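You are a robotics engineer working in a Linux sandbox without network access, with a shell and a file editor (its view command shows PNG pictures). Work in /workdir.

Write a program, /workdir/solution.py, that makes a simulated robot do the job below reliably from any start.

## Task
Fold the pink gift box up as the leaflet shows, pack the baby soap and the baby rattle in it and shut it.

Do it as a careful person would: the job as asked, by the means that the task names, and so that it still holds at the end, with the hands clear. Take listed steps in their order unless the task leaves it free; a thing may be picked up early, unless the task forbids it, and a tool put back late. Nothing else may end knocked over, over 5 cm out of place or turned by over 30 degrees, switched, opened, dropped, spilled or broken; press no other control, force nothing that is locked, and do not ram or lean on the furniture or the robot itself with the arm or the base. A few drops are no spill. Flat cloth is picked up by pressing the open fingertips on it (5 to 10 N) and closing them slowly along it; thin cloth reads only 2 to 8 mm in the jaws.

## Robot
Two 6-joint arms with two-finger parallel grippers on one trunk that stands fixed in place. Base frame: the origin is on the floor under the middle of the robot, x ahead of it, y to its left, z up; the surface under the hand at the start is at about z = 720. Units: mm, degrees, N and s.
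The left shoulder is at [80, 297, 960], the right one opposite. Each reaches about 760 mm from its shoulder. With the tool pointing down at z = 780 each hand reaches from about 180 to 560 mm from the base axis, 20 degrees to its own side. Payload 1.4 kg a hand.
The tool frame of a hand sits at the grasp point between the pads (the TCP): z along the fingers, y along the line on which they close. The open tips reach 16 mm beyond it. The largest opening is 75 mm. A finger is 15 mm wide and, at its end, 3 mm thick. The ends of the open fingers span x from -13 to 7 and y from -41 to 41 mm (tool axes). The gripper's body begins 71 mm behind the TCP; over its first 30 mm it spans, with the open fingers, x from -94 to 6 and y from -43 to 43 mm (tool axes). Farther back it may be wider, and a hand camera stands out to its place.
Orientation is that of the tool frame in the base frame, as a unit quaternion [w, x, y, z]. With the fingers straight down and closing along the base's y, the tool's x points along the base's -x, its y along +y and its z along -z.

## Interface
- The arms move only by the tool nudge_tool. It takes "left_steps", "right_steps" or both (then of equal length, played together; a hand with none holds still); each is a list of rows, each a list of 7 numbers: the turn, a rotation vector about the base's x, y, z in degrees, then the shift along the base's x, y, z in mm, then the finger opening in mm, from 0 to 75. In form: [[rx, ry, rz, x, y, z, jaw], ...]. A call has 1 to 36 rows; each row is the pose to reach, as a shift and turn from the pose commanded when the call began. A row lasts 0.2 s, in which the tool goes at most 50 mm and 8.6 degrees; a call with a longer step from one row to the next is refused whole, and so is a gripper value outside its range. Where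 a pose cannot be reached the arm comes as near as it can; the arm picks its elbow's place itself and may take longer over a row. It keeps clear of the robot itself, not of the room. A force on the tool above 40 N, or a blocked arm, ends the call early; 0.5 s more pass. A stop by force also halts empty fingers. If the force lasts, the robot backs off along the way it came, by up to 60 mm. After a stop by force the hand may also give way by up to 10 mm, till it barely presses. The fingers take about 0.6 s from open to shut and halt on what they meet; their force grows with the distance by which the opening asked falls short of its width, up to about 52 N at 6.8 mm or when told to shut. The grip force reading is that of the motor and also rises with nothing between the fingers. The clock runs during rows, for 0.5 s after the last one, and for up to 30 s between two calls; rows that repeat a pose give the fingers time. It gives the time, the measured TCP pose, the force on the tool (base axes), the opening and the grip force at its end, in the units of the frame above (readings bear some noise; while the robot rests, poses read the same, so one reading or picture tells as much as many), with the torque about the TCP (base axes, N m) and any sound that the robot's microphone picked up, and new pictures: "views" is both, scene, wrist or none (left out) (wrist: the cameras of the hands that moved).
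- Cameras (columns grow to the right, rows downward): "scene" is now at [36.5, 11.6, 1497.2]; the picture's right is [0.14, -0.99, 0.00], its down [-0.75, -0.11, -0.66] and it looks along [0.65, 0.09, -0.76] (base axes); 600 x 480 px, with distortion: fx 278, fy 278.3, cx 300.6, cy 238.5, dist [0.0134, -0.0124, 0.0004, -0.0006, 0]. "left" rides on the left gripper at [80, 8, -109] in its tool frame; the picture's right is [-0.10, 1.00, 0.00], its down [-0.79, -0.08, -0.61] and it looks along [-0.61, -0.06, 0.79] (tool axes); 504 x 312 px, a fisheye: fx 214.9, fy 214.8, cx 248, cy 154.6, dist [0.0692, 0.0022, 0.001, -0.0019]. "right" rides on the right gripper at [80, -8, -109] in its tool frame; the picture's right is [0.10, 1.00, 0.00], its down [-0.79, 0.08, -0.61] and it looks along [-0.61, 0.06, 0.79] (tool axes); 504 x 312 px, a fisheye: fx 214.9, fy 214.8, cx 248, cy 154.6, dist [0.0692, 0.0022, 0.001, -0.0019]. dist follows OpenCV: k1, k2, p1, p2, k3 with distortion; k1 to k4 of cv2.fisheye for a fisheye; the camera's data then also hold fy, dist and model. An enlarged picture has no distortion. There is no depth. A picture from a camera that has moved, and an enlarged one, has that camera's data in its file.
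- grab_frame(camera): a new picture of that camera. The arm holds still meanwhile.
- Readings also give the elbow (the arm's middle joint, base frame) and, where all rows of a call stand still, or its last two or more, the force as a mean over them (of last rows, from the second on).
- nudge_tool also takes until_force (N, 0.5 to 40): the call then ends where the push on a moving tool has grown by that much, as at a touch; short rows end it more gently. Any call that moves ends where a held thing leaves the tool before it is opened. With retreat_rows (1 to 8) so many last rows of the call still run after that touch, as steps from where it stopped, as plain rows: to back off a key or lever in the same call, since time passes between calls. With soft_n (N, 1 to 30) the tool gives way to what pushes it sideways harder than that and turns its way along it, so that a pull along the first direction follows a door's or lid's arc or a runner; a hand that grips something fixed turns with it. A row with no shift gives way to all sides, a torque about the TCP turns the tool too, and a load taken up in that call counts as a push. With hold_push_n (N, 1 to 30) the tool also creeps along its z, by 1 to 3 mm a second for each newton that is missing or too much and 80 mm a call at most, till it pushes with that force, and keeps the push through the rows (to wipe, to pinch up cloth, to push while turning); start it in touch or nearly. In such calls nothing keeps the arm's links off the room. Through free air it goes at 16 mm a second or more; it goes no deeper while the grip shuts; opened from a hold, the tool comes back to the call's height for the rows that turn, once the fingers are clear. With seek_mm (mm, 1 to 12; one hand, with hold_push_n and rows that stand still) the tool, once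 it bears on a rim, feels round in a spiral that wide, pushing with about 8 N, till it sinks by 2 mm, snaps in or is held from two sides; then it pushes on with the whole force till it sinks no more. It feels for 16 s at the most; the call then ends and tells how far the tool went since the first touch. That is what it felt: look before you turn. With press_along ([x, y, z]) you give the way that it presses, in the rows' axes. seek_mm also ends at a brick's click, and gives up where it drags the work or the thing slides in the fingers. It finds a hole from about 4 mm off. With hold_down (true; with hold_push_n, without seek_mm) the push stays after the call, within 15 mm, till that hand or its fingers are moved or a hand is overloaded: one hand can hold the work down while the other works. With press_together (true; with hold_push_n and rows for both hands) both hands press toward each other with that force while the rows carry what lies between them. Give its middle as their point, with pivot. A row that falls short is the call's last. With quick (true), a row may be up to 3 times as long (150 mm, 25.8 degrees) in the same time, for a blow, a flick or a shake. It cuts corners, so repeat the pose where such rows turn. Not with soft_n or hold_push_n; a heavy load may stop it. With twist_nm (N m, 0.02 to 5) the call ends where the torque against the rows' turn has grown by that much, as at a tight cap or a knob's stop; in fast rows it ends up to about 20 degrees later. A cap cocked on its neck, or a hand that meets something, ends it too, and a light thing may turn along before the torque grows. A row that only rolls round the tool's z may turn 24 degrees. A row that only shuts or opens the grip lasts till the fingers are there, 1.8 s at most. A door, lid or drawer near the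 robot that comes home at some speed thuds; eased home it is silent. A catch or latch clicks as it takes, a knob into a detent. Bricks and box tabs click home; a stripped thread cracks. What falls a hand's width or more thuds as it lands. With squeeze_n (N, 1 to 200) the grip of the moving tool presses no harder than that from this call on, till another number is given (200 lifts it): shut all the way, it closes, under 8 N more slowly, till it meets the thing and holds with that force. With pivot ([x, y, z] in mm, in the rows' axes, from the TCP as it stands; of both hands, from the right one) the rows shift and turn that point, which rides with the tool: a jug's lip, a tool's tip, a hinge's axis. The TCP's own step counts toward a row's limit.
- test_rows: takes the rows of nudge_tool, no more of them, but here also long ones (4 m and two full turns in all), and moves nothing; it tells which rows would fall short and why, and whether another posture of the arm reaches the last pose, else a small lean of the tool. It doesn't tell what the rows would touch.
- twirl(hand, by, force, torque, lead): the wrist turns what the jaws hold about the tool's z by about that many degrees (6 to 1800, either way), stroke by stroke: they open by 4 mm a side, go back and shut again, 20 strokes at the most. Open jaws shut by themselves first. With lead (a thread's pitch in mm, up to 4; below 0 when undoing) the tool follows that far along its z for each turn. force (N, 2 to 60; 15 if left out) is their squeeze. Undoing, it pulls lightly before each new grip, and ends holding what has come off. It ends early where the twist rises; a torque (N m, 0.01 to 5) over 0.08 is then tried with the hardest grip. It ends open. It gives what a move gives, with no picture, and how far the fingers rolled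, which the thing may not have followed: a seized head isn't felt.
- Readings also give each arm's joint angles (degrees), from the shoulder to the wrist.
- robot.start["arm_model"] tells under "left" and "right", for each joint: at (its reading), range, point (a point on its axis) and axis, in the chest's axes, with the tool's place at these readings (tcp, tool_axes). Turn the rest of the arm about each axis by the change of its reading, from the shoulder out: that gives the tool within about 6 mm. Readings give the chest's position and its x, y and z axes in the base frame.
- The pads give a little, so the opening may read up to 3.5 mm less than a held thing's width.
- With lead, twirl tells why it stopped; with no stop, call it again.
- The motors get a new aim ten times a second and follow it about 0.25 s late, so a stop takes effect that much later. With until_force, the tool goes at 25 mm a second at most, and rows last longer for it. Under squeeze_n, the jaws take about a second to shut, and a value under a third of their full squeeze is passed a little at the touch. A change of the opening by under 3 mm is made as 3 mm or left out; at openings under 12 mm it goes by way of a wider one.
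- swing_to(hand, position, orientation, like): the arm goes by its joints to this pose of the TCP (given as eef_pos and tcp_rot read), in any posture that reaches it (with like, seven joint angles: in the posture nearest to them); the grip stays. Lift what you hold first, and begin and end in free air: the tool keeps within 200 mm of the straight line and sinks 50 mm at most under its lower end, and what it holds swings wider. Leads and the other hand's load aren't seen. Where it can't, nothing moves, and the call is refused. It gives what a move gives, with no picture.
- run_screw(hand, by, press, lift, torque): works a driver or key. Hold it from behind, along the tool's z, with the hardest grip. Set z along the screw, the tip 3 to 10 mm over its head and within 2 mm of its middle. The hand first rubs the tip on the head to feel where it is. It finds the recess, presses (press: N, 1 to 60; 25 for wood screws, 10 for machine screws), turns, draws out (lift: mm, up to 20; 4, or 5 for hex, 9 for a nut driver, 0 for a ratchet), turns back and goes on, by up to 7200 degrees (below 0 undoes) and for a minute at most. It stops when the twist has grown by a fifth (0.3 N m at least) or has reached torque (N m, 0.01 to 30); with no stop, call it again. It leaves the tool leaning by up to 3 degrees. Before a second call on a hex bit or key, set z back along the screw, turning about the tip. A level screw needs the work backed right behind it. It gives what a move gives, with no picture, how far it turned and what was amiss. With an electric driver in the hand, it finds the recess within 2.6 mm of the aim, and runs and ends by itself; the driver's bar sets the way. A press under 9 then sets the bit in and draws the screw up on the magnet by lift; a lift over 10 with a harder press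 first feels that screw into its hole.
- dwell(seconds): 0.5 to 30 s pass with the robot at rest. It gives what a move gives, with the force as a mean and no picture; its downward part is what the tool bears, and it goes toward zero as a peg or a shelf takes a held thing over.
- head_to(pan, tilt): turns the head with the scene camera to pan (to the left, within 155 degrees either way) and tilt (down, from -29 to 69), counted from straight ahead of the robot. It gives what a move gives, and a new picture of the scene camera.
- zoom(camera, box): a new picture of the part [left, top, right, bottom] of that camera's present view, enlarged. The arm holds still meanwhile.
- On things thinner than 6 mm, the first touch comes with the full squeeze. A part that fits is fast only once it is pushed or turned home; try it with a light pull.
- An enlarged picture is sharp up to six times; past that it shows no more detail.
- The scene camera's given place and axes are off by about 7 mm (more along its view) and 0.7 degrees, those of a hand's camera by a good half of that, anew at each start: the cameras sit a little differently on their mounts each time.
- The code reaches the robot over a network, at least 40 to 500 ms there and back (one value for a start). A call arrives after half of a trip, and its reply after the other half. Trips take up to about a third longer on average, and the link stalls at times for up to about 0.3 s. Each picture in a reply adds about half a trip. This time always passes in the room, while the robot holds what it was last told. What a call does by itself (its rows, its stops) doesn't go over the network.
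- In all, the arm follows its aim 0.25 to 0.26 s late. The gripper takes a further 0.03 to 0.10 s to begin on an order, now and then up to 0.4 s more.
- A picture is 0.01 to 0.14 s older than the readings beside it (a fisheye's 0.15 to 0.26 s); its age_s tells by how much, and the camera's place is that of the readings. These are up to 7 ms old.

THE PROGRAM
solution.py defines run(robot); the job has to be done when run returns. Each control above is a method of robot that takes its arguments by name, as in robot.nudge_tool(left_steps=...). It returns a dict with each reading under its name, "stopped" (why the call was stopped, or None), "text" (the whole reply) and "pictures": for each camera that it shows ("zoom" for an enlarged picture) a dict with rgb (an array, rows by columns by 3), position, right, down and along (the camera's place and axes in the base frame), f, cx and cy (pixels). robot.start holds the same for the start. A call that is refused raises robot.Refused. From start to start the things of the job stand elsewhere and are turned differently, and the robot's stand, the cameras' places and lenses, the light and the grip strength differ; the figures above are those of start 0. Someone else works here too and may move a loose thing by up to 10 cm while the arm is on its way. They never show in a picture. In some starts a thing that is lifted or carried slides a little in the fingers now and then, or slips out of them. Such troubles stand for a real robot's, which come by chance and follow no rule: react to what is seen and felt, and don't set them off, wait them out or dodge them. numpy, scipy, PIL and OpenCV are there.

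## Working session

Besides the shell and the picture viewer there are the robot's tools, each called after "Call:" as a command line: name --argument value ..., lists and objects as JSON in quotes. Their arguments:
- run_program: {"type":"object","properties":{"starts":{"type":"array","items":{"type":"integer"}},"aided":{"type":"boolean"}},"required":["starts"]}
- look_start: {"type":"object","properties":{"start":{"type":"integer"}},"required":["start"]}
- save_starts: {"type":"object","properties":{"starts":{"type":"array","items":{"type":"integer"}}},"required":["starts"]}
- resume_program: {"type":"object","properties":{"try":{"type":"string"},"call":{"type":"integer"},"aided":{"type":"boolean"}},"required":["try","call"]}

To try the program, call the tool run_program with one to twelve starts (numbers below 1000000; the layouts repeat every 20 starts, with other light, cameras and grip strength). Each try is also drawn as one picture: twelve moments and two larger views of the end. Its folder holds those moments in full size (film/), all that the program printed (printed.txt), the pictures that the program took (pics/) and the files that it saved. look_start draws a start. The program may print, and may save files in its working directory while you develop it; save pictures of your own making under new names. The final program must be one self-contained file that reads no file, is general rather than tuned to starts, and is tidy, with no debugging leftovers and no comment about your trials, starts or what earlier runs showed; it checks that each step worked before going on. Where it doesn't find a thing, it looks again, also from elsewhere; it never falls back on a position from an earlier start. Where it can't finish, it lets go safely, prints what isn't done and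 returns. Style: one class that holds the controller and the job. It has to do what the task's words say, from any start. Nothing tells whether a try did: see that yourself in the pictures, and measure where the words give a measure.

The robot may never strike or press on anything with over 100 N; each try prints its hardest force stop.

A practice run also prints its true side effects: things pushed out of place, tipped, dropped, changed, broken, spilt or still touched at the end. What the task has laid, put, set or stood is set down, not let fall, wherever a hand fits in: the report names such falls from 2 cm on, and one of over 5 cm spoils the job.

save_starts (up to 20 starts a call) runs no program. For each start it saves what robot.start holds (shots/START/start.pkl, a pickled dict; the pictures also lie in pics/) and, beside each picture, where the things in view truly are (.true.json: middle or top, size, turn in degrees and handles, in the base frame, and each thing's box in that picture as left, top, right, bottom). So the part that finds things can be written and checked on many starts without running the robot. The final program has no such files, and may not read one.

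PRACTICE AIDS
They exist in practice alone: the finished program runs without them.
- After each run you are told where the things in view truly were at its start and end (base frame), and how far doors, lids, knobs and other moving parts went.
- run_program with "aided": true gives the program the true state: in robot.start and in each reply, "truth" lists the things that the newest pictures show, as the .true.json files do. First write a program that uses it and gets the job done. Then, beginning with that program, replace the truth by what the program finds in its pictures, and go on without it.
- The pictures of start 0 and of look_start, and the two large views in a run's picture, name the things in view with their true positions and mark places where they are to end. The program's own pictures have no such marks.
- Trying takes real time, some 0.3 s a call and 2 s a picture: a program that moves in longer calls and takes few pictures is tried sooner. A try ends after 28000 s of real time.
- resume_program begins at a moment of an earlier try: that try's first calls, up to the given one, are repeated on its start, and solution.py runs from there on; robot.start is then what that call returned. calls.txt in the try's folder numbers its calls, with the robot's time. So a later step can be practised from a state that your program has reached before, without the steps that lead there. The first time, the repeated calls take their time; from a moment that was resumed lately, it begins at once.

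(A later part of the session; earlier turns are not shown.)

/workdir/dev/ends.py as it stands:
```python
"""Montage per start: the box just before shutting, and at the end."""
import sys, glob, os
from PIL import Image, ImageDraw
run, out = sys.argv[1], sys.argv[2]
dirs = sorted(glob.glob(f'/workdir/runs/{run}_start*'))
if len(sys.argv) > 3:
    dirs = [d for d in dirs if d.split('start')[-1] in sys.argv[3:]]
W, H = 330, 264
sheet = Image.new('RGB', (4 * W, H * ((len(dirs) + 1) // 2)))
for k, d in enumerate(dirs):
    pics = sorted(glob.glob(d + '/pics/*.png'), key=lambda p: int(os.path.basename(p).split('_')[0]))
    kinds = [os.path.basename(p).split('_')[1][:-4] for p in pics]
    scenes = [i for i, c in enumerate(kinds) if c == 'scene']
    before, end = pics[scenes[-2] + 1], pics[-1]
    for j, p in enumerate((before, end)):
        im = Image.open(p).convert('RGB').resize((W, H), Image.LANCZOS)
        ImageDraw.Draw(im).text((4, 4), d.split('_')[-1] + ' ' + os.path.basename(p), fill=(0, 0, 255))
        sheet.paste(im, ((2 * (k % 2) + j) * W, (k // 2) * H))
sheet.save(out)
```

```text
truly, at the start (base frame, mm): pink gift box middle [388.0, 127.0, 721.0], turned 155.0 degrees; baby soap middle [602.0, 291.0, 729.0], turned -119.0 degrees; pink gift box inside top [388.0, 126.0, 723.0], turned 155.0 degrees; baby rattle middle [578.0, -238.0, 729.0], turned 117.0 degrees; pink gift box right front ear middle [325.0, 259.0, 721.0], turned to -0.0 degrees (shut 90.0, open 0.0); cabinet top panel middle [334.0, -715.0, 740.0], turned -94.0 degrees; pink gift box inner wall middle [453.0, 265.0, 721.0], turned to -0.0 degrees (shut 90.0, open 0.0); pink gift box lid flap middle [276.0, -112.0, 721.0], turned to 0.0 degrees (shut 90.0, open 0.0); pink gift box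 wall top middle [441.0, 239.0, 721.0], turned to -0.0 degrees (shut 90.0, open 0.0); screwdriver middle [680.0, -369.0, 731.0], turned 84.0 degrees; pink gift box front wall middle [428.0, 212.0, 721.0], turned to -0.0 degrees (shut 90.0, open 0.0)
truly, at the end (base frame, mm): pink gift box middle [367.0, 34.0, 721.0], turned 179.0 degrees; cabinet top panel middle [334.0, -715.0, 740.0], turned -94.0 degrees; pink gift box wall top middle [368.0, 97.0, 775.0], turned to 89.6 degrees (shut 90.0, open 0.0); pink gift box right front ear middle [311.0, 98.0, 748.0], turned to 89.6 degrees (shut 90.0, open 0.0); pink gift box front wall middle [368.0, 101.0, 748.0], turned to 89.5 degrees (shut 90.0, open 0.0); pink gift box inner wall middle [368.0, 93.0, 748.0], turned to 89.6 degrees (shut 90.0, open 0.0); pink gift box lid flap middle [368.0, 89.0, 750.0], turned to 86.2 degrees (shut 90.0, open 0.0); screwdriver middle [680.0, -369.0, 731.0], turned 84.0 degrees; pink gift box right side middle [281.0, 35.0, 748.0], turned to 89.9 degrees (shut 90.0, open 0.0); pink gift box right lid wing middle [286.0, 30.0, 753.0], turned to 92.3 degrees (shut 90.0, open 0.0); pink gift box lid middle [367.0, 27.0, 773.0], turned to 93.6 degrees (shut 90.0, open 0.0); pink gift box right back ear middle [309.0, -29.0, 748.0], turned to 89.5 degrees (shut 90.0, open 0.0); pink gift box back wall middle [367.0, -34.0, 748.0], turned to 87.7 degrees (shut 90.0, open 0.0)
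truly, parts that move: pink gift box right front ear turns from 90 (shut) to 0 (open) degrees: -0 at the start, -46.2 to 171.2 on the way, 89.6 at the end; pink gift box inner wall turns from 90 (shut) to 0 (open) degrees: -0 at the start, -0 to 109.8 on the way, 89.6 at the end; pink gift box lid flap turns from 90 (shut) to 0 (open) degrees: 0 at the start, 0 to 111.1 on the way, 86.2 at the end; pink gift box wall top turns from 90 (shut) to 0 (open) degrees: -0 at the start, -0.1 to 96.2 on the way, 89.6 at the end; pink gift box front wall turns from 90 (shut) to 0 (open) degrees: -0 at the start, -0.1 to 90.6 on the way, 89.5 at the end; pink gift box right side turns from 90 (shut) to 0 (open) degrees: -0 at the start, -0 to 151.3 on the way, 89.9 at the end; pink gift box right back ear turns from 90 (shut) to 0 (open) degrees: 0 at the start, -46.2 to 170.6 on the way, 89.5 at the end; pink gift box left front ear turns from 90 (shut) to 0 (open) degrees: -0 at the start, -66.9 to 160.5 on the way, 89.6 at the end
Trouble in the step "fold up the sides": stopped in row 1 (left hand): the force on the tool passed its limit at 40 N (the readings are from after the stop); the commanded pose is now the measured one
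The box is folded, packed and shut.

start 190: the program ran to its end; ended at 1519 s after 903 calls; force stops 0; side effects: none; picture: runs/076_start190/film.png
truly, at the start (base frame, mm): pink gift box middle [317.0, -33.0, 721.0], turned 154.0 degrees; baby soap middle [483.0, 182.0, 729.0], turned -50.0 degrees; pink gift box inside top [316.0, -34.0, 723.0], turned 154.0 degrees; baby rattle middle [501.0, -366.0, 729.0], turned 30.0 degrees; right pink door handle screw middle [441.0, 633.0, 884.0], turned to 0.0 degrees (shut 0.0, open 720.0); right pink door pivot pin middle [408.0, 649.0, 866.0], slid to -0.0 (shut 0.0, open 8.0); loose right pink cabinet door middle [592.0, 677.0, 855.0], turned 132.0 degrees; screwdriver middle [618.0, 401.0, 733.0], turned 42.0 degrees; screwdriver middle [580.0, -519.0, 731.0], turned 84.0 degrees; pink gift box lid flap middle [201.0, -271.0, 721.0], turned to 0.0 degrees (shut 90.0, open 0.0); cabinet top panel middle [234.0, -865.0, 740.0], turned -94.0 degrees; pink gift box left lid wing middle [328.0, -243.0, 721.0], turned to 0.0 degrees (shut 90.0, open 0.0); loose left teal cabinet door middle [644.0, 660.0, 750.0], turned 117.0 degrees; loose right teal cabinet door middle [661.0, 687.0, 776.0], turned 116.0 degrees; loose left pink cabinet door middle [686.0, 690.0, 802.0], turned 117.0 degrees; pink gift box lid middle [238.0, -196.0, 721.0], turned to -0.0 degrees (shut 90.0, open 0.0)
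truly, at the end (base frame, mm): pink gift box middle [377.0, 39.0, 721.0], turned 180.0 degrees; screwdriver middle [580.0, -519.0, 731.0], turned 84.0 degrees; screwdriver middle [618.0, 401.0, 733.0], turned 42.0 degrees; pink gift box wall top middle [378.0, 102.0, 775.0], turned to 90.5 degrees (shut 90.0, open 0.0); pink gift box right front ear middle [321.0, 102.0, 748.0], turned to 89.6 degrees (shut 90.0, open 0.0); pink gift box front wall middle [378.0, 106.0, 748.0], turned to 89.5 degrees (shut 90.0, open 0.0); pink gift box inner wall middle [378.0, 98.0, 748.0], turned to 88.8 degrees (shut 90.0, open 0.0); pink gift box lid flap middle [378.0, 94.0, 750.0], turned to 86.4 degrees (shut 90.0, open 0.0); loose right pink cabinet door middle [592.0, 677.0, 855.0], turned 132.0 degrees; pink gift box right side middle [291.0, 39.0, 748.0], turned to 90.5 degrees (shut 90.0, open 0.0); pink gift box right lid wing middle [296.0, 35.0, 754.0], turned to 90.8 degrees (shut 90.0, open 0.0); gift box leaflet middle [674.0, -246.0, 853.0], turned -88.0 degrees; pink gift box lid middle [377.0, 32.0, 773.0], turned to 93.4 degrees (shut 90.0, open 0.0); pink gift box right back ear middle [320.0, -24.0, 748.0], turned to 89.5 degrees (shut 90.0, open 0.0); pink gift box back wall middle [377.0, -29.0, 748.0], turned to 87.7 degrees (shut 90.0, open 0.0)
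truly, parts that move: right pink door handle screw turns from 0 (shut) to 720 (open) degrees: 0 at the start, 0 to 0 on the way, 0 at the end; right pink door pivot pin slides from 0 (shut) to 8 (open) mm: -0 at the start, -0 to -0 on the way, -0 at the end; pink gift box lid flap turns from 90 (shut) to 0 (open) degrees: 0 at the start, 0 to 112.7 on the way, 86.4 at the end; pink gift box left lid wing turns from 90 (shut) to 0 (open) degrees: 0 at the start, 0 to 160.6 on the way, 92.5 at the end; pink gift box lid turns from 90 (shut) to 0 (open) degrees: -0 at the start, -0.2 to 93.4 on the way, 93.4 at the end; pink gift box right front ear turns from 90 (shut) to 0 (open) degrees: -0 at the start, -45.9 to 172 on the way, 89.6 at the end; pink gift box inner wall turns from 90 (shut) to 0 (open) degrees: 0 at the start, 0 to 110.5 on the way, 88.8 at the end; pink gift box wall top turns from 90 (shut) to 0 (open) degrees: -0 at the start, -0.1 to 97.9 on the way, 90.5 at the end
The box is folded, packed and shut.

start 191: the program ran to its end; ended at 1583 s after 817 calls; force stops 0; side effects: none; picture: runs/076_start191/film.png
truly, at the start (base frame, mm): pink gift box middle [388.0, -67.0, 721.0], turned -165.0 degrees; baby soap middle [601.0, 162.0, 729.0], turned -83.0 degrees; pink gift box inside top [388.0, -69.0, 723.0], turned -165.0 degrees; baby rattle middle [565.0, -427.0, 729.0], turned 126.0 degrees; loose right pink cabinet door middle [692.0, 627.0, 855.0], turned 132.0 degrees; pink gift box right lid wing middle [338.0, -272.0, 721.0], turned to 0.0 degrees (shut 90.0, open 0.0); screwdriver middle [718.0, 351.0, 733.0], turned 42.0 degrees; pink gift box lid flap middle [458.0, -322.0, 721.0], turned to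 0.0 degrees (shut 90.0, open 0.0); pink gift box right back ear middle [303.0, -186.0, 721.0], turned to 0.0 degrees (shut 90.0, open 0.0); loose left teal cabinet door middle [744.0, 610.0, 750.0], turned 117.0 degrees; pink gift box lid middle [436.0, -242.0, 721.0], turned to -0.0 degrees (shut 90.0, open 0.0); pink gift box inner wall middle [348.0, 80.0, 721.0], turned to -0.0 degrees (shut 90.0, open 0.0); loose right teal cabinet door middle [761.0, 637.0, 776.0], turned 116.0 degrees
truly, at the end (base frame, mm): pink gift box middle [378.0, 34.0, 721.0], turned -179.0 degrees; pink gift box wall top middle [377.0, 98.0, 774.0], turned to 92.5 degrees (shut 90.0, open 0.0); pink gift box front wall middle [377.0, 101.0, 748.0], turned to 89.5 degrees (shut 90.0, open 0.0); pink gift box inner wall middle [377.0, 94.0, 748.0], turned to 86.7 degrees (shut 90.0, open 0.0); pink gift box lid flap middle [377.0, 90.0, 749.0], turned to 86.0 degrees (shut 90.0, open 0.0); screwdriver middle [680.0, -569.0, 731.0], turned 84.0 degrees; pink gift box right side middle [292.0, 34.0, 748.0], turned to 91.1 degrees (shut 90.0, open 0.0); pink gift box right lid wing middle [296.0, 29.0, 753.0], turned to 90.8 degrees (shut 90.0, open 0.0); pink gift box right back ear middle [322.0, -30.0, 747.0], turned to 89.5 degrees (shut 90.0, open 0.0); pink gift box lid middle [378.0, 27.0, 773.0], turned to 93.8 degrees (shut 90.0, open 0.0); pink gift box back wall middle [379.0, -33.0, 748.0], turned to 87.7 degrees (shut 90.0, open 0.0)
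truly, parts that move: pink gift box right lid wing turns from 90 (shut) to 0 (open) degrees: 0 at the start, 0 to 156 on the way, 90.8 at the end; pink gift box lid flap turns from 90 (shut) to 0 (open) degrees: 0 at the start, 0 to 112.8 on the way, 86 at the end; pink gift box right back ear turns from 90 (shut) to 0 (open) degrees: 0 at the start, -58 to 171.8 on the way, 89.5 at the end; pink gift box lid turns from 90 (shut) to 0 (open) degrees: -0 at the start, -0.1 to 93.8 on the way, 93.8 at the end; pink gift box inner wall turns from 90 (shut) to 0 (open) degrees: -0 at the start, -0 to 111.5 on the way, 86.7 at the end; pink gift box wall top turns from 90 (shut) to 0 (open) degrees: -0 at the start, -0.1 to 97.4 on the way, 92.5 at the end; pink gift box back wall turns from 90 (shut) to 0 (open) degrees: -0 at the start, -1.2 to 90.5 on the way, 87.7 at the end; pink gift box left lid wing turns from 90 (shut) to 0 (open) degrees: 0 at the start, 0 to 162.4 on the way, 94.7 at the end
The box is folded, packed and shut.
```

```bash
cd /workdir; python3 dev/ends.py 076 pics/e76a.png 180 181 182 183 184 185 && python3 dev/ends.py 076 pics/e76b.png 186 187 188 189 190 191
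```

```text
(no output)
```

View /workdir/pics/e76a.png

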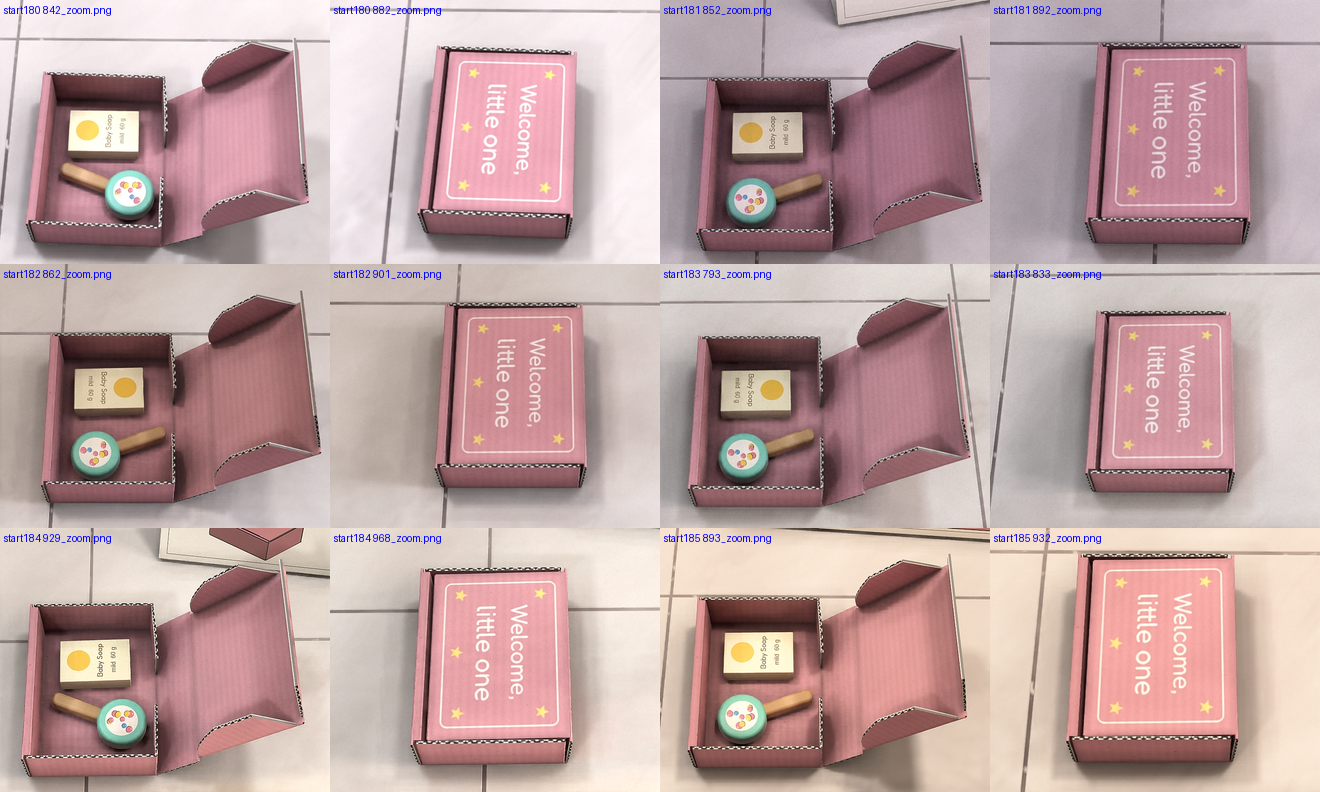

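View /workdir/pics/e76b.png

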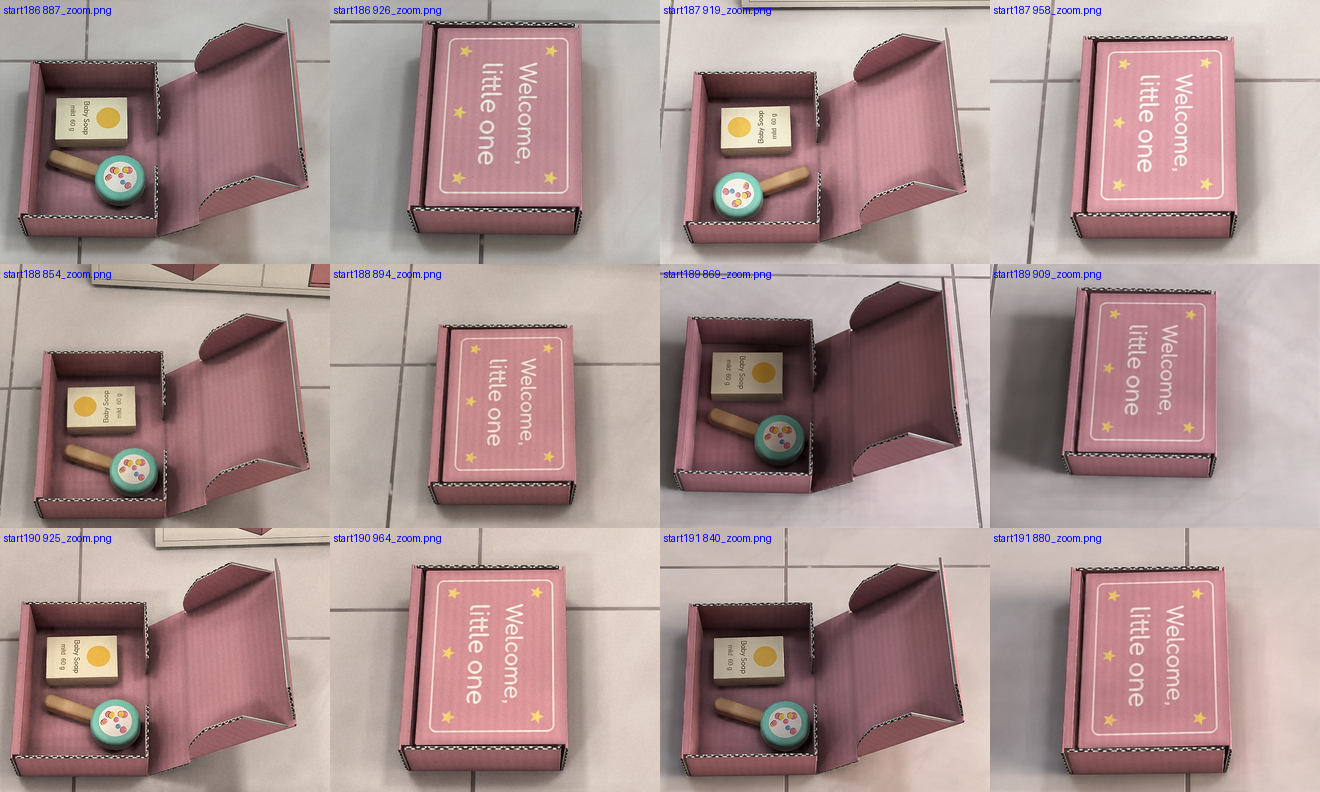

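Call:
run_program --starts '[192,193,194,195,196,197,198,199]'

```text
start 192: the program ran to its end; ended at 1596 s after 823 calls; force stops 0; side effects: none; picture: runs/077_start192/film.png
truly, at the start (base frame, mm): pink gift box middle [295.0, 79.0, 721.0], turned 164.0 degrees; baby soap middle [489.0, 280.0, 729.0], turned -173.0 degrees; pink gift box inside top [295.0, 78.0, 723.0], turned 164.0 degrees; baby rattle middle [484.0, -260.0, 729.0], turned 157.0 degrees; pink gift box wall top middle [330.0, 198.0, 721.0], turned to -0.0 degrees (shut 90.0, open 0.0); pink gift box front wall middle [321.0, 169.0, 721.0], turned to -0.0 degrees (shut 90.0, open 0.0); pink gift box inner wall middle [338.0, 226.0, 721.0], turned to -0.0 degrees (shut 90.0, open 0.0); pink gift box left front ear middle [430.0, 137.0, 721.0], turned to -0.0 degrees (shut 90.0, open 0.0); pink gift box lid middle [245.0, -95.0, 721.0], turned to -0.0 degrees (shut 90.0, open 0.0); pink gift box back wall middle [269.0, -10.0, 721.0], turned to -0.0 degrees (shut 90.0, open 0.0); pink gift box right front ear middle [213.0, 200.0, 721.0], turned to -0.0 degrees (shut 90.0, open 0.0); pink gift box left side middle [404.0, 48.0, 721.0], turned to -0.0 degrees (shut 90.0, open 0.0); pink gift box left lid wing middle [342.0, -126.0, 721.0], turned to 0.0 degrees (shut 90.0, open 0.0); pink gift box left back ear middle [378.0, -41.0, 721.0], turned to 0.0 degrees (shut 90.0, open 0.0); pink gift box right lid wing middle [146.0, -69.0, 721.0], turned to 0.0 degrees (shut 90.0, open 0.0); pink gift box lid flap middle [222.0, -175.0, 721.0], turned to 0.0 degrees (shut 90.0, open 0.0)
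truly, at the end (base frame, mm): pink gift box middle [375.0, 42.0, 721.0], turned -180.0 degrees; screwdriver middle [580.0, -419.0, 731.0], turned 84.0 degrees; pink gift box wall top middle [374.0, 105.0, 774.0], turned to 91.3 degrees (shut 90.0, open 0.0); pink gift box right front ear middle [318.0, 105.0, 747.0], turned to 89.6 degrees (shut 90.0, open 0.0); pink gift box front wall middle [374.0, 108.0, 748.0], turned to 89.5 degrees (shut 90.0, open 0.0); pink gift box inner wall middle [374.0, 101.0, 748.0], turned to 87.9 degrees (shut 90.0, open 0.0); screwdriver middle [618.0, 501.0, 733.0], turned 42.0 degrees; pink gift box lid flap middle [374.0, 97.0, 750.0], turned to 86.3 degrees (shut 90.0, open 0.0); cabinet top panel middle [234.0, -765.0, 740.0], turned -94.0 degrees; pink gift box right side middle [289.0, 41.0, 748.0], turned to 91.1 degrees (shut 90.0, open 0.0); pink gift box right lid wing middle [294.0, 36.0, 754.0], turned to 92.5 degrees (shut 90.0, open 0.0); pink gift box lid middle [375.0, 34.0, 773.0], turned to 93.4 degrees (shut 90.0, open 0.0); pink gift box right back ear middle [319.0, -22.0, 747.0], turned to 89.5 degrees (shut 90.0, open 0.0); pink gift box back wall middle [375.0, -26.0, 748.0], turned to 87.7 degrees (shut 90.0, open 0.0)
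truly, parts that move: pink gift box wall top turns from 90 (shut) to 0 (open) degrees: -0 at the start, -0.1 to 97.8 on the way, 91.3 at the end; pink gift box front wall turns from 90 (shut) to 0 (open) degrees: -0 at the start, -0.1 to 90.6 on the way, 89.5 at the end; pink gift box inner wall turns from 90 (shut) to 0 (open) degrees: -0 at the start, -0.1 to 110 on the way, 87.9 at the end; pink gift box left front ear turns from 90 (shut) to 0 (open) degrees: -0 at the start, -49.7 to 158.3 on the way, 89.6 at the end; pink gift box lid turns from 90 (shut) to 0 (open) degrees: -0 at the start, -0 to 93.4 on the way, 93.4 at the end; pink gift box back wall turns from 90 (shut) to 0 (open) degrees: -0 at the start, -1 to 90.5 on the way, 87.7 at the end; pink gift box right front ear turns from 90 (shut) to 0 (open) degrees: -0 at the start, -55 to 172 on the way, 89.6 at the end; pink gift box left side turns from 90 (shut) to 0 (open) degrees: -0 at the start, -0 to 152.2 on the way, 89.8 at the end
The box is folded, packed and shut.

start 193: the program ran to its end; ended at 1906 s after 920 calls; force stops 1, the hardest at 40 N; side effects: none; picture: runs/077_start193/film.png
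truly, at the start (base frame, mm): pink gift box middle [467.0, -39.0, 721.0], turned 151.0 degrees; baby soap middle [633.0, 181.0, 729.0], turned 73.0 degrees; pink gift box inside top [466.0, -40.0, 723.0], turned 151.0 degrees; baby rattle middle [644.0, -381.0, 729.0], turned 114.0 degrees; pink gift box lid flap middle [339.0, -271.0, 721.0], turned to 0.0 degrees (shut 90.0, open 0.0); cabinet top panel middle [384.0, -865.0, 740.0], turned -94.0 degrees; pink gift box left lid wing middle [467.0, -249.0, 721.0], turned to 0.0 degrees (shut 90.0, open 0.0); pink gift box lid middle [380.0, -198.0, 721.0], turned to -0.0 degrees (shut 90.0, open 0.0); loose right pink cabinet door middle [742.0, 677.0, 855.0], turned 132.0 degrees; screwdriver middle [730.0, -519.0, 731.0], turned 84.0 degrees; screwdriver middle [768.0, 401.0, 733.0], turned 42.0 degrees
truly, at the end (base frame, mm): pink gift box middle [380.0, 43.0, 721.0], turned 180.0 degrees; pink gift box wall top middle [380.0, 106.0, 775.0], turned to 89.9 degrees (shut 90.0, open 0.0); pink gift box right front ear middle [323.0, 106.0, 747.0], turned to 89.6 degrees (shut 90.0, open 0.0); pink gift box front wall middle [380.0, 110.0, 748.0], turned to 89.5 degrees (shut 90.0, open 0.0); pink gift box inner wall middle [380.0, 102.0, 748.0], turned to 89.4 degrees (shut 90.0, open 0.0); pink gift box lid flap middle [380.0, 98.0, 750.0], turned to 86.4 degrees (shut 90.0, open 0.0); pink gift box right side middle [294.0, 43.0, 748.0], turned to 91.2 degrees (shut 90.0, open 0.0); pink gift box right lid wing middle [298.0, 38.0, 754.0], turned to 90.9 degrees (shut 90.0, open 0.0); pink gift box lid middle [380.0, 36.0, 773.0], turned to 93.4 degrees (shut 90.0, open 0.0); pink gift box right back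 ear middle [323.0, -21.0, 747.0], turned to 89.5 degrees (shut 90.0, open 0.0); pink gift box back wall middle [380.0, -25.0, 748.0], turned to 87.7 degrees (shut 90.0, open 0.0)
truly, parts that move: pink gift box lid flap turns from 90 (shut) to 0 (open) degrees: 0 at the start, 0 to 113.5 on the way, 86.4 at the end; pink gift box left lid wing turns from 90 (shut) to 0 (open) degrees: 0 at the start, 0 to 160.3 on the way, 92.6 at the end; pink gift box lid turns from 90 (shut) to 0 (open) degrees: -0 at the start, -0.1 to 93.4 on the way, 93.4 at the end; pink gift box right front ear turns from 90 (shut) to 0 (open) degrees: -0 at the start, -73.5 to 170.6 on the way, 89.6 at the end; pink gift box right lid wing turns from 90 (shut) to 0 (open) degrees: 0 at the start, 0 to 155.1 on the way, 90.9 at the end; pink gift box back wall turns from 90 (shut) to 0 (open) degrees: -0 at the start, -1.1 to 90.5 on the way, 87.7 at the end; pink gift box left back ear turns from 90 (shut) to 0 (open) degrees: 0 at the start, -59.8 to 159.4 on the way, 89.5 at the end; pink gift box right back ear turns from 90 (shut) to 0 (open) degrees: 0 at the start, -73.5 to 171.7 on the way, 89.5 at the end
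Trouble in the step "fold up the sides": stopped in row 4 (left hand): the force on the tool passed its limit at 40 N (the readings are from after the stop); the commanded pose is now the measured one
Trouble in the step "pack the things": the baby soap is not between the fingers
The box is folded, packed and shut.

start 194: the program ran to its end; ended at 1386 s after 832 calls; force stops 0; side effects: none; picture: runs/077_start194/film.png
truly, at the start (base frame, mm): pink gift box middle [388.0, -97.0, 721.0], turned -147.0 degrees; baby soap middle [516.0, 106.0, 729.0], turned 102.0 degrees; pink gift box inside top [389.0, -99.0, 723.0], turned -147.0 degrees; baby rattle middle [541.0, -440.0, 729.0], turned 20.0 degrees; right pink door pivot pin middle [458.0, 599.0, 866.0], slid to -0.0 (shut 0.0, open 8.0); loose right pink cabinet door middle [642.0, 627.0, 855.0], turned 132.0 degrees; screwdriver middle [668.0, 351.0, 733.0], turned 42.0 degrees; cabinet top panel middle [284.0, -915.0, 740.0], turned -94.0 degrees; pink gift box right lid wing middle [402.0, -307.0, 721.0], turned to 0.0 degrees (shut 90.0, open 0.0); loose left teal cabinet door middle [694.0, 610.0, 750.0], turned 117.0 degrees; screwdriver middle [630.0, -569.0, 731.0], turned 84.0 degrees; loose right teal cabinet door middle [711.0, 637.0, 776.0], turned 116.0 degrees; loose left pink cabinet door middle [736.0, 640.0, 802.0], turned 117.0 degrees; pink gift box right back ear middle [343.0, -236.0, 721.0], turned to 0.0 degrees (shut 90.0, open 0.0)
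truly, at the end (base frame, mm): pink gift box middle [381.0, 29.0, 721.0], turned -180.0 degrees; pink gift box wall top middle [381.0, 93.0, 775.0], turned to 85.7 degrees (shut 90.0, open 0.0); pink gift box right front ear middle [324.0, 93.0, 748.0], turned to 89.6 degrees (shut 90.0, open 0.0); pink gift box front wall middle [381.0, 96.0, 748.0], turned to 89.5 degrees (shut 90.0, open 0.0); screwdriver middle [630.0, -569.0, 731.0], turned 84.0 degrees; pink gift box inner wall middle [381.0, 89.0, 749.0], turned to 93.5 degrees (shut 90.0, open 0.0); pink gift box lid flap middle [381.0, 85.0, 750.0], turned to 86.3 degrees (shut 90.0, open 0.0); loose right pink cabinet door middle [642.0, 627.0, 855.0], turned 132.0 degrees; screwdriver middle [668.0, 351.0, 733.0], turned 42.0 degrees; pink gift box right back ear middle [324.0, -34.0, 748.0], turned to 89.5 degrees (shut 90.0, open 0.0); pink gift box right side middle [295.0, 29.0, 748.0], turned to 90.5 degrees (shut 90.0, open 0.0); pink gift box back wall middle [381.0, -38.0, 748.0], turned to 87.7 degrees (shut 90.0, open 0.0); pink gift box right lid wing middle [300.0, 25.0, 753.0], turned to 91.3 degrees (shut 90.0, open 0.0); pink gift box lid middle [381.0, 22.0, 773.0], turned to 93.5 degrees (shut 90.0, open 0.0)
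truly, parts that move: right pink door pivot pin slides from 0 (shut) to 8 (open) mm: -0 at the start, -0 to -0 on the way, -0 at the end; pink gift box right lid wing turns from 90 (shut) to 0 (open) degrees: 0 at the start, 0 to 156.5 on the way, 91.3 at the end; pink gift box right back ear turns from 90 (shut) to 0 (open) degrees: 0 at the start, -53.2 to 169.2 on the way, 89.5 at the end; pink gift box lid turns from 90 (shut) to 0 (open) degrees: -0 at the start, -0.1 to 93.5 on the way, 93.5 at the end; pink gift box lid flap turns from 90 (shut) to 0 (open) degrees: 0 at the start, 0 to 118.5 on the way, 86.3 at the end; pink gift box right side turns from 90 (shut) to 0 (open) degrees: -0 at the start, -0 to 153.3 on the way, 90.5 at the end; pink gift box back wall turns from 90 (shut) to 0 (open) degrees: -0 at the start, -1.1 to 90.5 on the way, 87.7 at the end; pink gift box right front ear turns from 90 (shut) to 0 (open) degrees: -0 at the start, -53.3 to 170.6 on the way, 89.6 at the end
Trouble in the step "pack the things": the baby soap is not between the fingers
The box is folded, packed and shut.

start 195: the program ran to its end; ended at 1748 s after 855 calls; force stops 0; side effects: none; picture: runs/077_start195/film.png
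truly, at the start (base frame, mm): pink gift box middle [365.0, 31.0, 721.0], turned -155.0 degrees; baby soap middle [562.0, 244.0, 729.0], turned -156.0 degrees; pink gift box inside top [365.0, 30.0, 723.0], turned -155.0 degrees; baby rattle middle [603.0, -325.0, 729.0], turned 7.0 degrees; right pink door pivot pin middle [508.0, 749.0, 866.0], slid to -0.0 (shut 0.0, open 8.0); pink gift box right lid wing middle [352.0, -179.0, 721.0], turned to 0.0 degrees (shut 90.0, open 0.0); cabinet top panel middle [334.0, -765.0, 740.0], turned -94.0 degrees; pink gift box inner wall middle [299.0, 169.0, 721.0], turned to -0.0 degrees (shut 90.0, open 0.0); screwdriver middle [718.0, 501.0, 733.0], turned 42.0 degrees; pink gift box left front ear middle [427.0, 164.0, 721.0], turned to -0.0 degrees (shut 90.0, open 0.0); pink gift box wall top middle [312.0, 143.0, 721.0], turned to -0.0 degrees (shut 90.0, open 0.0); pink gift box lid flap middle [479.0, -208.0, 721.0], turned to 0.0 degrees (shut 90.0, open 0.0)
truly, at the end (base frame, mm): pink gift box middle [381.0, 35.0, 721.0], turned 179.0 degrees; pink gift box wall top middle [382.0, 98.0, 775.0], turned to 89.4 degrees (shut 90.0, open 0.0); pink gift box front wall middle [382.0, 102.0, 748.0], turned to 89.5 degrees (shut 90.0, open 0.0); pink gift box inner wall middle [382.0, 94.0, 748.0], turned to 89.8 degrees (shut 90.0, open 0.0); pink gift box lid flap middle [382.0, 90.0, 749.0], turned to 85.9 degrees (shut 90.0, open 0.0); cabinet top panel middle [334.0, -765.0, 740.0], turned -94.0 degrees; screwdriver middle [680.0, -419.0, 731.0], turned 84.0 degrees; pink gift box right side middle [295.0, 36.0, 748.0], turned to 91.4 degrees (shut 90.0, open 0.0); pink gift box right lid wing middle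 [299.0, 32.0, 753.0], turned to 89.1 degrees (shut 90.0, open 0.0); pink gift box right back ear middle [323.0, -28.0, 747.0], turned to 89.5 degrees (shut 90.0, open 0.0); pink gift box lid middle [381.0, 28.0, 773.0], turned to 93.9 degrees (shut 90.0, open 0.0); pink gift box back wall middle [380.0, -33.0, 748.0], turned to 87.7 degrees (shut 90.0, open 0.0)
truly, parts that move: right pink door pivot pin slides from 0 (shut) to 8 (open) mm: -0 at the start, -0 to -0 on the way, -0 at the end; pink gift box right lid wing turns from 90 (shut) to 0 (open) degrees: 0 at the start, 0 to 152.2 on the way, 89.1 at the end; pink gift box inner wall turns from 90 (shut) to 0 (open) degrees: -0 at the start, -0 to 109.4 on the way, 89.8 at the end; pink gift box left front ear turns from 90 (shut) to 0 (open) degrees: -0 at the start, -65.3 to 158.9 on the way, 89.6 at the end; pink gift box wall top turns from 90 (shut) to 0 (open) degrees: -0 at the start, -0.1 to 96.9 on the way, 89.4 at the end; pink gift box lid flap turns from 90 (shut) to 0 (open) degrees: 0 at the start, 0 to 113.9 on the way, 85.9 at the end; pink gift box front wall turns from 90 (shut) to 0 (open) degrees: -0 at the start, -0 to 90.6 on the way, 89.5 at the end; pink gift box right front ear turns from 90 (shut) to 0 (open) degrees: -0 at the start, -67.8 to 171.7 on the way, 89.6 at the end
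The box is folded, packed and shut.

start 196: the program ran to its end; ended at 1339 s after 812 calls; force stops 0; side effects: none; picture: runs/077_start196/film.png
truly, at the start (base frame, mm): pink gift box middle [306.0, 33.0, 721.0], turned 162.0 degrees; baby soap middle [462.0, 365.0, 729.0], turned -127.0 degrees; pink gift box inside top [305.0, 31.0, 723.0], turned 162.0 degrees; baby rattle middle [489.0, -197.0, 729.0], turned 134.0 degrees; pink gift box left back ear middle [384.0, -91.0, 721.0], turned to 0.0 degrees (shut 90.0, open 0.0); pink gift box left lid wing middle [344.0, -174.0, 721.0], turned to 0.0 degrees (shut 90.0, open 0.0); pink gift box back wall middle [276.0, -56.0, 721.0], turned to -0.0 degrees (shut 90.0, open 0.0); pink gift box lid middle [248.0, -139.0, 721.0], turned to -0.0 degrees (shut 90.0, open 0.0); pink gift box inner wall middle [354.0, 177.0, 721.0], turned to -0.0 degrees (shut 90.0, open 0.0); pink gift box wall top middle [345.0, 150.0, 721.0], turned to -0.0 degrees (shut 90.0, open 0.0); pink gift box left side middle [413.0, -3.0, 721.0], turned to -0.0 degrees (shut 90.0, open 0.0); pink gift box front wall middle [335.0, 121.0, 721.0], turned to -0.0 degrees (shut 90.0, open 0.0); pink gift box lid flap middle [222.0, -218.0, 721.0], turned to 0.0 degrees (shut 90.0, open 0.0); pink gift box right front ear middle [228.0, 156.0, 721.0], turned to -0.0 degrees (shut 90.0, open 0.0); pink gift box left front ear middle [442.0, 85.0, 721.0], turned to -0.0 degrees (shut 90.0, open 0.0); pink gift box right lid wing middle [151.0, -110.0, 721.0], turned to 0.0 degrees (shut 90.0, open 0.0)
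truly, at the end (base frame, mm): pink gift box middle [372.0, 39.0, 721.0], turned 180.0 degrees; cabinet top panel middle [284.0, -715.0, 740.0], turned -94.0 degrees; screwdriver middle [630.0, -369.0, 731.0], turned 84.0 degrees; pink gift box wall top middle [372.0, 103.0, 775.0], turned to 89.5 degrees (shut 90.0, open 0.0); pink gift box right front ear middle [315.0, 103.0, 748.0], turned to 89.6 degrees (shut 90.0, open 0.0); pink gift box front wall middle [372.0, 106.0, 748.0], turned to 89.5 degrees (shut 90.0, open 0.0); pink gift box inner wall middle [372.0, 99.0, 748.0], turned to 89.7 degrees (shut 90.0, open 0.0); pink gift box lid flap middle [372.0, 94.0, 749.0], turned to 85.8 degrees (shut 90.0, open 0.0); pink gift box right side middle [285.0, 40.0, 748.0], turned to 89.9 degrees (shut 90.0, open 0.0); pink gift box right lid wing middle [289.0, 35.0, 753.0], turned to 89.9 degrees (shut 90.0, open 0.0); pink gift box lid middle [372.0, 32.0, 773.0], turned to 94.0 degrees (shut 90.0, open 0.0); screwdriver middle [668.0, 551.0, 733.0], turned 42.0 degrees; pink gift box right back ear middle [314.0, -24.0, 748.0], turned to 89.5 degrees (shut 90.0, open 0.0); pink gift box back wall middle [371.0, -29.0, 748.0], turned to 87.7 degrees (shut 90.0, open 0.0)
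truly, parts that move: pink gift box left back ear turns from 90 (shut) to 0 (open) degrees: 0 at the start, -67.1 to 165.5 on the way, 89.5 at the end; pink gift box left lid wing turns from 90 (shut) to 0 (open) degrees: 0 at the start, 0 to 159.1 on the way, 92.6 at the end; pink gift box back wall turns from 90 (shut) to 0 (open) degrees: -0 at the start, -1.1 to 90.5 on the way, 87.7 at the end; pink gift box lid turns from 90 (shut) to 0 (open) degrees: -0 at the start, -0.1 to 94 on the way, 94 at the end; pink gift box inner wall turns from 90 (shut) to 0 (open) degrees: -0 at the start, -0 to 110.3 on the way, 89.7 at the end; pink gift box wall top turns from 90 (shut) to 0 (open) degrees: -0 at the start, -0.1 to 96.2 on the way, 89.5 at the end; pink gift box left side turns from 90 (shut) to 0 (open) degrees: -0 at the start, -0 to 157.5 on the way, 89.9 at the end; pink gift box front wall turns from 90 (shut) to 0 (open) degrees: -0 at the start, -0.1 to 90.6 on the way, 89.5 at the end
The box is folded, packed and shut.

start 197: the program ran to its end; ended at 1445 s after 860 calls; force stops 0; side effects: none; picture: runs/077_start197/film.png
truly, at the start (base frame, mm): pink gift box middle [393.0, 119.0, 721.0], turned 165.0 degrees; baby soap middle [528.0, 335.0, 729.0], turned -124.0 degrees; pink gift box inside top [393.0, 117.0, 723.0], turned 165.0 degrees; baby rattle middle [525.0, -255.0, 729.0], turned -16.0 degrees; pink gift box lid middle [346.0, -56.0, 721.0], turned to -0.0 degrees (shut 90.0, open 0.0); pink gift box lid flap middle [324.0, -137.0, 721.0], turned to 0.0 degrees (shut 90.0, open 0.0); pink gift box right lid wing middle [247.0, -32.0, 721.0], turned to 0.0 degrees (shut 90.0, open 0.0); pink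 gift box left lid wing middle [443.0, -86.0, 721.0], turned to 0.0 degrees (shut 90.0, open 0.0); pink gift box back wall middle [369.0, 29.0, 721.0], turned to -0.0 degrees (shut 90.0, open 0.0); pink gift box right back ear middle [260.0, 59.0, 721.0], turned to 0.0 degrees (shut 90.0, open 0.0); pink gift box left back ear middle [478.0, 0.0, 721.0], turned to 0.0 degrees (shut 90.0, open 0.0); pink gift box right side middle [284.0, 149.0, 721.0], turned to -0.0 degrees (shut 90.0, open 0.0); pink gift box left side middle [503.0, 89.0, 721.0], turned to -0.0 degrees (shut 90.0, open 0.0); pink gift box front wall middle [418.0, 209.0, 721.0], turned to -0.0 degrees (shut 90.0, open 0.0); pink gift box right front ear middle [309.0, 238.0, 721.0], turned to -0.0 degrees (shut 90.0, open 0.0); pink gift box left front ear middle [527.0, 178.0, 721.0], turned to -0.0 degrees (shut 90.0, open 0.0)
truly, at the end (base frame, mm): pink gift box middle [371.0, 40.0, 721.0], turned -179.0 degrees; cabinet top panel middle [334.0, -715.0, 740.0], turned -94.0 degrees; pink gift box wall top middle [370.0, 104.0, 775.0], turned to 88.3 degrees (shut 90.0, open 0.0); pink gift box right front ear middle [313.0, 103.0, 748.0], turned to 89.6 degrees (shut 90.0, open 0.0); pink gift box front wall middle [370.0, 107.0, 748.0], turned to 89.5 degrees (shut 90.0, open 0.0); pink gift box inner wall middle [370.0, 100.0, 749.0], turned to 90.9 degrees (shut 90.0, open 0.0); pink gift box lid flap middle [370.0, 95.0, 750.0], turned to 86.2 degrees (shut 90.0, open 0.0); screwdriver middle [680.0, -368.0, 731.0], turned 84.0 degrees; pink gift box right side middle [285.0, 39.0, 748.0], turned to 90.1 degrees (shut 90.0, open 0.0); pink gift box right lid wing middle [290.0, 34.0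, 753.0], turned to 90.9 degrees (shut 90.0, open 0.0); pink gift box lid middle [371.0, 33.0, 773.0], turned to 93.5 degrees (shut 90.0, open 0.0); pink gift box right back ear middle [315.0, -24.0, 748.0], turned to 89.5 degrees (shut 90.0, open 0.0); pink gift box back wall middle [372.0, -28.0, 748.0], turned to 87.7 degrees (shut 90.0, open 0.0)
truly, parts that move: pink gift box lid turns from 90 (shut) to 0 (open) degrees: -0 at the start, -0.1 to 93.5 on the way, 93.5 at the end; pink gift box lid flap turns from 90 (shut) to 0 (open) degrees: 0 at the start, 0 to 109.7 on the way, 86.2 at the end; pink gift box right lid wing turns from 90 (shut) to 0 (open) degrees: 0 at the start, 0 to 156.2 on the way, 90.9 at the end; pink gift box left lid wing turns from 90 (shut) to 0 (open) degrees: 0 at the start, 0 to 161.3 on the way, 94.1 at the end; pink gift box back wall turns from 90 (shut) to 0 (open) degrees: -0 at the start, -1 to 90.5 on the way, 87.7 at the end; pink gift box right back ear turns from 90 (shut) to 0 (open) degrees: 0 at the start, -48.2 to 171.4 on the way, 89.5 at the end; pink gift box left back ear turns from 90 (shut) to 0 (open) degrees: 0 at the start, -58.5 to 162.6 on the way, 89.5 at the end; pink gift box right side turns from 90 (shut) to 0 (open) degrees: -0 at the start, -0 to 151.8 on the way, 90.1 at the end
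The box is folded, packed and shut.

start 198: the program ran to its end; ended at 1453 s after 823 calls; force stops 0; side effects: none; picture: runs/077_start198/film.png
truly, at the start (base frame, mm): pink gift box middle [348.0, -11.0, 721.0], turned 142.0 degrees; baby soap middle [473.0, 218.0, 729.0], turned -17.0 degrees; pink gift box inside top [347.0, -12.0, 723.0], turned 142.0 degrees; baby rattle middle [481.0, -349.0, 729.0], turned -93.0 degrees; right pink door pivot pin middle [408.0, 649.0, 866.0], slid to -0.0 (shut 0.0, open 8.0); pink gift box left back ear middle [380.0, -153.0, 721.0], turned to 0.0 degrees (shut 90.0, open 0.0); pink gift box left lid wing middle [315.0, -219.0, 721.0], turned to 0.0 degrees (shut 90.0, open 0.0); pink gift box back wall middle [291.0, -84.0, 721.0], turned to -0.0 degrees (shut 90.0, open 0.0); pink gift box lid middle [237.0, -154.0, 721.0], turned to -0.0 degrees (shut 90.0, open 0.0); pink gift box left side middle [437.0, -80.0, 721.0], turned to -0.0 degrees (shut 90.0, open 0.0); pink gift box lid flap middle [186.0, -220.0, 721.0], turned to 0.0 degrees (shut 90.0, open 0.0); pink gift box left front ear middle [494.0, -7.0, 721.0], turned to -0.0 degrees (shut 90.0, open 0.0); pink gift box right lid wing middle [155.0, -94.0, 721.0], turned to 0.0 degrees (shut 90.0, open 0.0); loose right pink cabinet door middle [592.0, 677.0, 855.0], turned 132.0 degrees; pink gift box right back ear middle [202.0, -14.0, 721.0], turned to 0.0 degrees (shut 90.0, open 0.0); pink gift box front wall middle [405.0, 63.0, 721.0], turned to -0.0 degrees (shut 90.0, open 0.0)
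truly, at the end (base frame, mm): pink gift box middle [375.0, 41.0, 721.0], turned -180.0 degrees; screwdriver middle [580.0, -519.0, 731.0], turned 84.0 degrees; pink gift box wall top middle [375.0, 104.0, 774.0], turned to 92.4 degrees (shut 90.0, open 0.0); screwdriver middle [618.0, 401.0, 733.0], turned 42.0 degrees; pink gift box front wall middle [375.0, 107.0, 748.0], turned to 89.5 degrees (shut 90.0, open 0.0); pink gift box inner wall middle [375.0, 100.0, 748.0], turned to 86.8 degrees (shut 90.0, open 0.0); pink gift box lid flap middle [375.0, 96.0, 750.0], turned to 86.3 degrees (shut 90.0, open 0.0); loose right pink cabinet door middle [592.0, 677.0, 855.0], turned 132.0 degrees; pink gift box right side middle [289.0, 40.0, 748.0], turned to 91.0 degrees (shut 90.0, open 0.0); pink gift box right lid wing middle [293.0, 36.0, 754.0], turned to 90.7 degrees (shut 90.0, open 0.0); pink gift box lid middle [375.0, 33.0, 773.0], turned to 93.4 degrees (shut 90.0, open 0.0); pink gift box right back ear middle [318.0, -23.0, 747.0], turned to 89.5 degrees (shut 90.0, open 0.0); pink gift box back wall middle [375.0, -27.0, 748.0], turned to 87.7 degrees (shut 90.0, open 0.0)
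truly, parts that move: right pink door pivot pin slides from 0 (shut) to 8 (open) mm: -0 at the start, -0 to -0 on the way, -0 at the end; pink gift box left back ear turns from 90 (shut) to 0 (open) degrees: 0 at the start, -42.2 to 162.4 on the way, 89.5 at the end; pink gift box left lid wing turns from 90 (shut) to 0 (open) degrees: 0 at the start, 0 to 162.4 on the way, 94.9 at the end; pink gift box back wall turns from 90 (shut) to 0 (open) degrees: -0 at the start, -1.2 to 90.5 on the way, 87.7 at the end; pink gift box lid turns from 90 (shut) to 0 (open) degrees: -0 at the start, -0.2 to 93.5 on the way, 93.4 at the end; pink gift box left side turns from 90 (shut) to 0 (open) degrees: -0 at the start, -0 to 150.2 on the way, 89.6 at the end; pink gift box lid flap turns from 90 (shut) to 0 (open) degrees: 0 at the start, 0 to 112.3 on the way, 86.3 at the end; pink gift box left front ear turns from 90 (shut) to 0 (open) degrees: -0 at the start, -42.2 to 163.7 on the way, 89.6 at the end
The box is folded, packed and shut.

start 199: the program ran to its end; ended at 1584 s after 817 calls; force stops 0; side effects: none; picture: runs/077_start199/film.png
truly, at the start (base frame, mm): pink gift box middle [283.0, -50.0, 721.0], turned -154.0 degrees; baby soap middle [483.0, 104.0, 729.0], turned -37.0 degrees; pink gift box inside top [284.0, -52.0, 723.0], turned -154.0 degrees; baby rattle middle [494.0, -437.0, 729.0], turned 141.0 degrees; right pink door handle screw middle [441.0, 583.0, 884.0], turned to 0.0 degrees (shut 0.0, open 720.0); right pink door pivot pin middle [408.0, 599.0, 866.0], slid to -0.0 (shut 0.0, open 8.0); loose right pink cabinet door middle [592.0, 627.0, 855.0], turned 132.0 degrees; screwdriver middle [618.0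, 351.0, 733.0], turned 42.0 degrees; pink gift box right lid wing middle [274.0, -261.0, 721.0], turned to 0.0 degrees (shut 90.0, open 0.0); loose left teal cabinet door middle [644.0, 610.0, 750.0], turned 117.0 degrees; loose right teal cabinet door middle [661.0, 637.0, 776.0], turned 116.0 degrees; pink gift box lid flap middle [401.0, -288.0, 721.0], turned to 0.0 degrees (shut 90.0, open 0.0); loose left pink cabinet door middle [686.0, 640.0, 802.0], turned 117.0 degrees; screwdriver middle [580.0, -569.0, 731.0], turned 84.0 degrees; pink gift box right back ear middle [223.0, -183.0, 721.0], turned to 0.0 degrees (shut 90.0, open 0.0); pink gift box lid middle [364.0, -213.0, 721.0], turned to -0.0 degrees (shut 90.0, open 0.0)
truly, at the end (base frame, mm): pink gift box middle [384.0, 34.0, 721.0], turned -179.0 degrees; screwdriver middle [580.0, -569.0, 731.0], turned 84.0 degrees; loose right pink cabinet door middle [592.0, 627.0, 855.0], turned 132.0 degrees; screwdriver middle [618.0, 351.0, 733.0], turned 42.0 degrees; pink gift box wall top middle [383.0, 98.0, 775.0], turned to 90.5 degrees (shut 90.0, open 0.0); pink gift box front wall middle [383.0, 101.0, 748.0], turned to 89.5 degrees (shut 90.0, open 0.0); pink gift box inner wall middle [383.0, 94.0, 748.0], turned to 88.7 degrees (shut 90.0, open 0.0); pink gift box lid flap middle [383.0, 89.0, 749.0], turned to 86.0 degrees (shut 90.0, open 0.0); gift box leaflet middle [683.0, -293.0, 853.0], turned -86.0 degrees; pink gift box right side middle [298.0, 33.0, 748.0], turned to 91.3 degrees (shut 90.0, open 0.0); pink gift box right lid wing middle [302.0, 28.0, 753.0], turned to 89.1 degrees (shut 90.0, open 0.0); pink gift box lid middle [385.0, 27.0, 773.0], turned to 93.8 degrees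 (shut 90.0, open 0.0); pink gift box right back ear middle [329.0, -30.0, 747.0], turned to 89.5 degrees (shut 90.0, open 0.0); loose left teal cabinet door middle [644.0, 610.0, 750.0], turned 117.0 degrees; pink gift box back wall middle [386.0, -33.0, 748.0], turned to 87.7 degrees (shut 90.0, open 0.0)
truly, parts that move: right pink door handle screw turns from 0 (shut) to 720 (open) degrees: 0 at the start, 0 to 0 on the way, 0 at the end; right pink door pivot pin slides from 0 (shut) to 8 (open) mm: -0 at the start, -0 to -0 on the way, -0 at the end; pink gift box right lid wing turns from 90 (shut) to 0 (open) degrees: 0 at the start, 0 to 152.3 on the way, 89.1 at the end; pink gift box lid flap turns from 90 (shut) to 0 (open) degrees: 0 at the start, 0 to 112.9 on the way, 86 at the end; pink gift box right back ear turns from 90 (shut) to 0 (open) degrees: 0 at the start, -61.2 to 171.7 on the way, 89.5 at the end; pink gift box lid turns from 90 (shut) to 0 (open) degrees: -0 at the start, -0.1 to 93.8 on the way, 93.8 at the end; pink gift box left front ear turns from 90 (shut) to 0 (open) degrees: -0 at the start, -66.7 to 160.7 on the way, 89.6 at the end; pink gift box inner wall turns from 90 (shut) to 0 (open) degrees: -0 at the start, -0 to 107.9 on the way, 88.7 at the end
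Trouble in the step "make room": stopped in row 8 (left hand): the held thing left the tool; the commanded pose is now the measured one
The box is folded, packed and shut.
```

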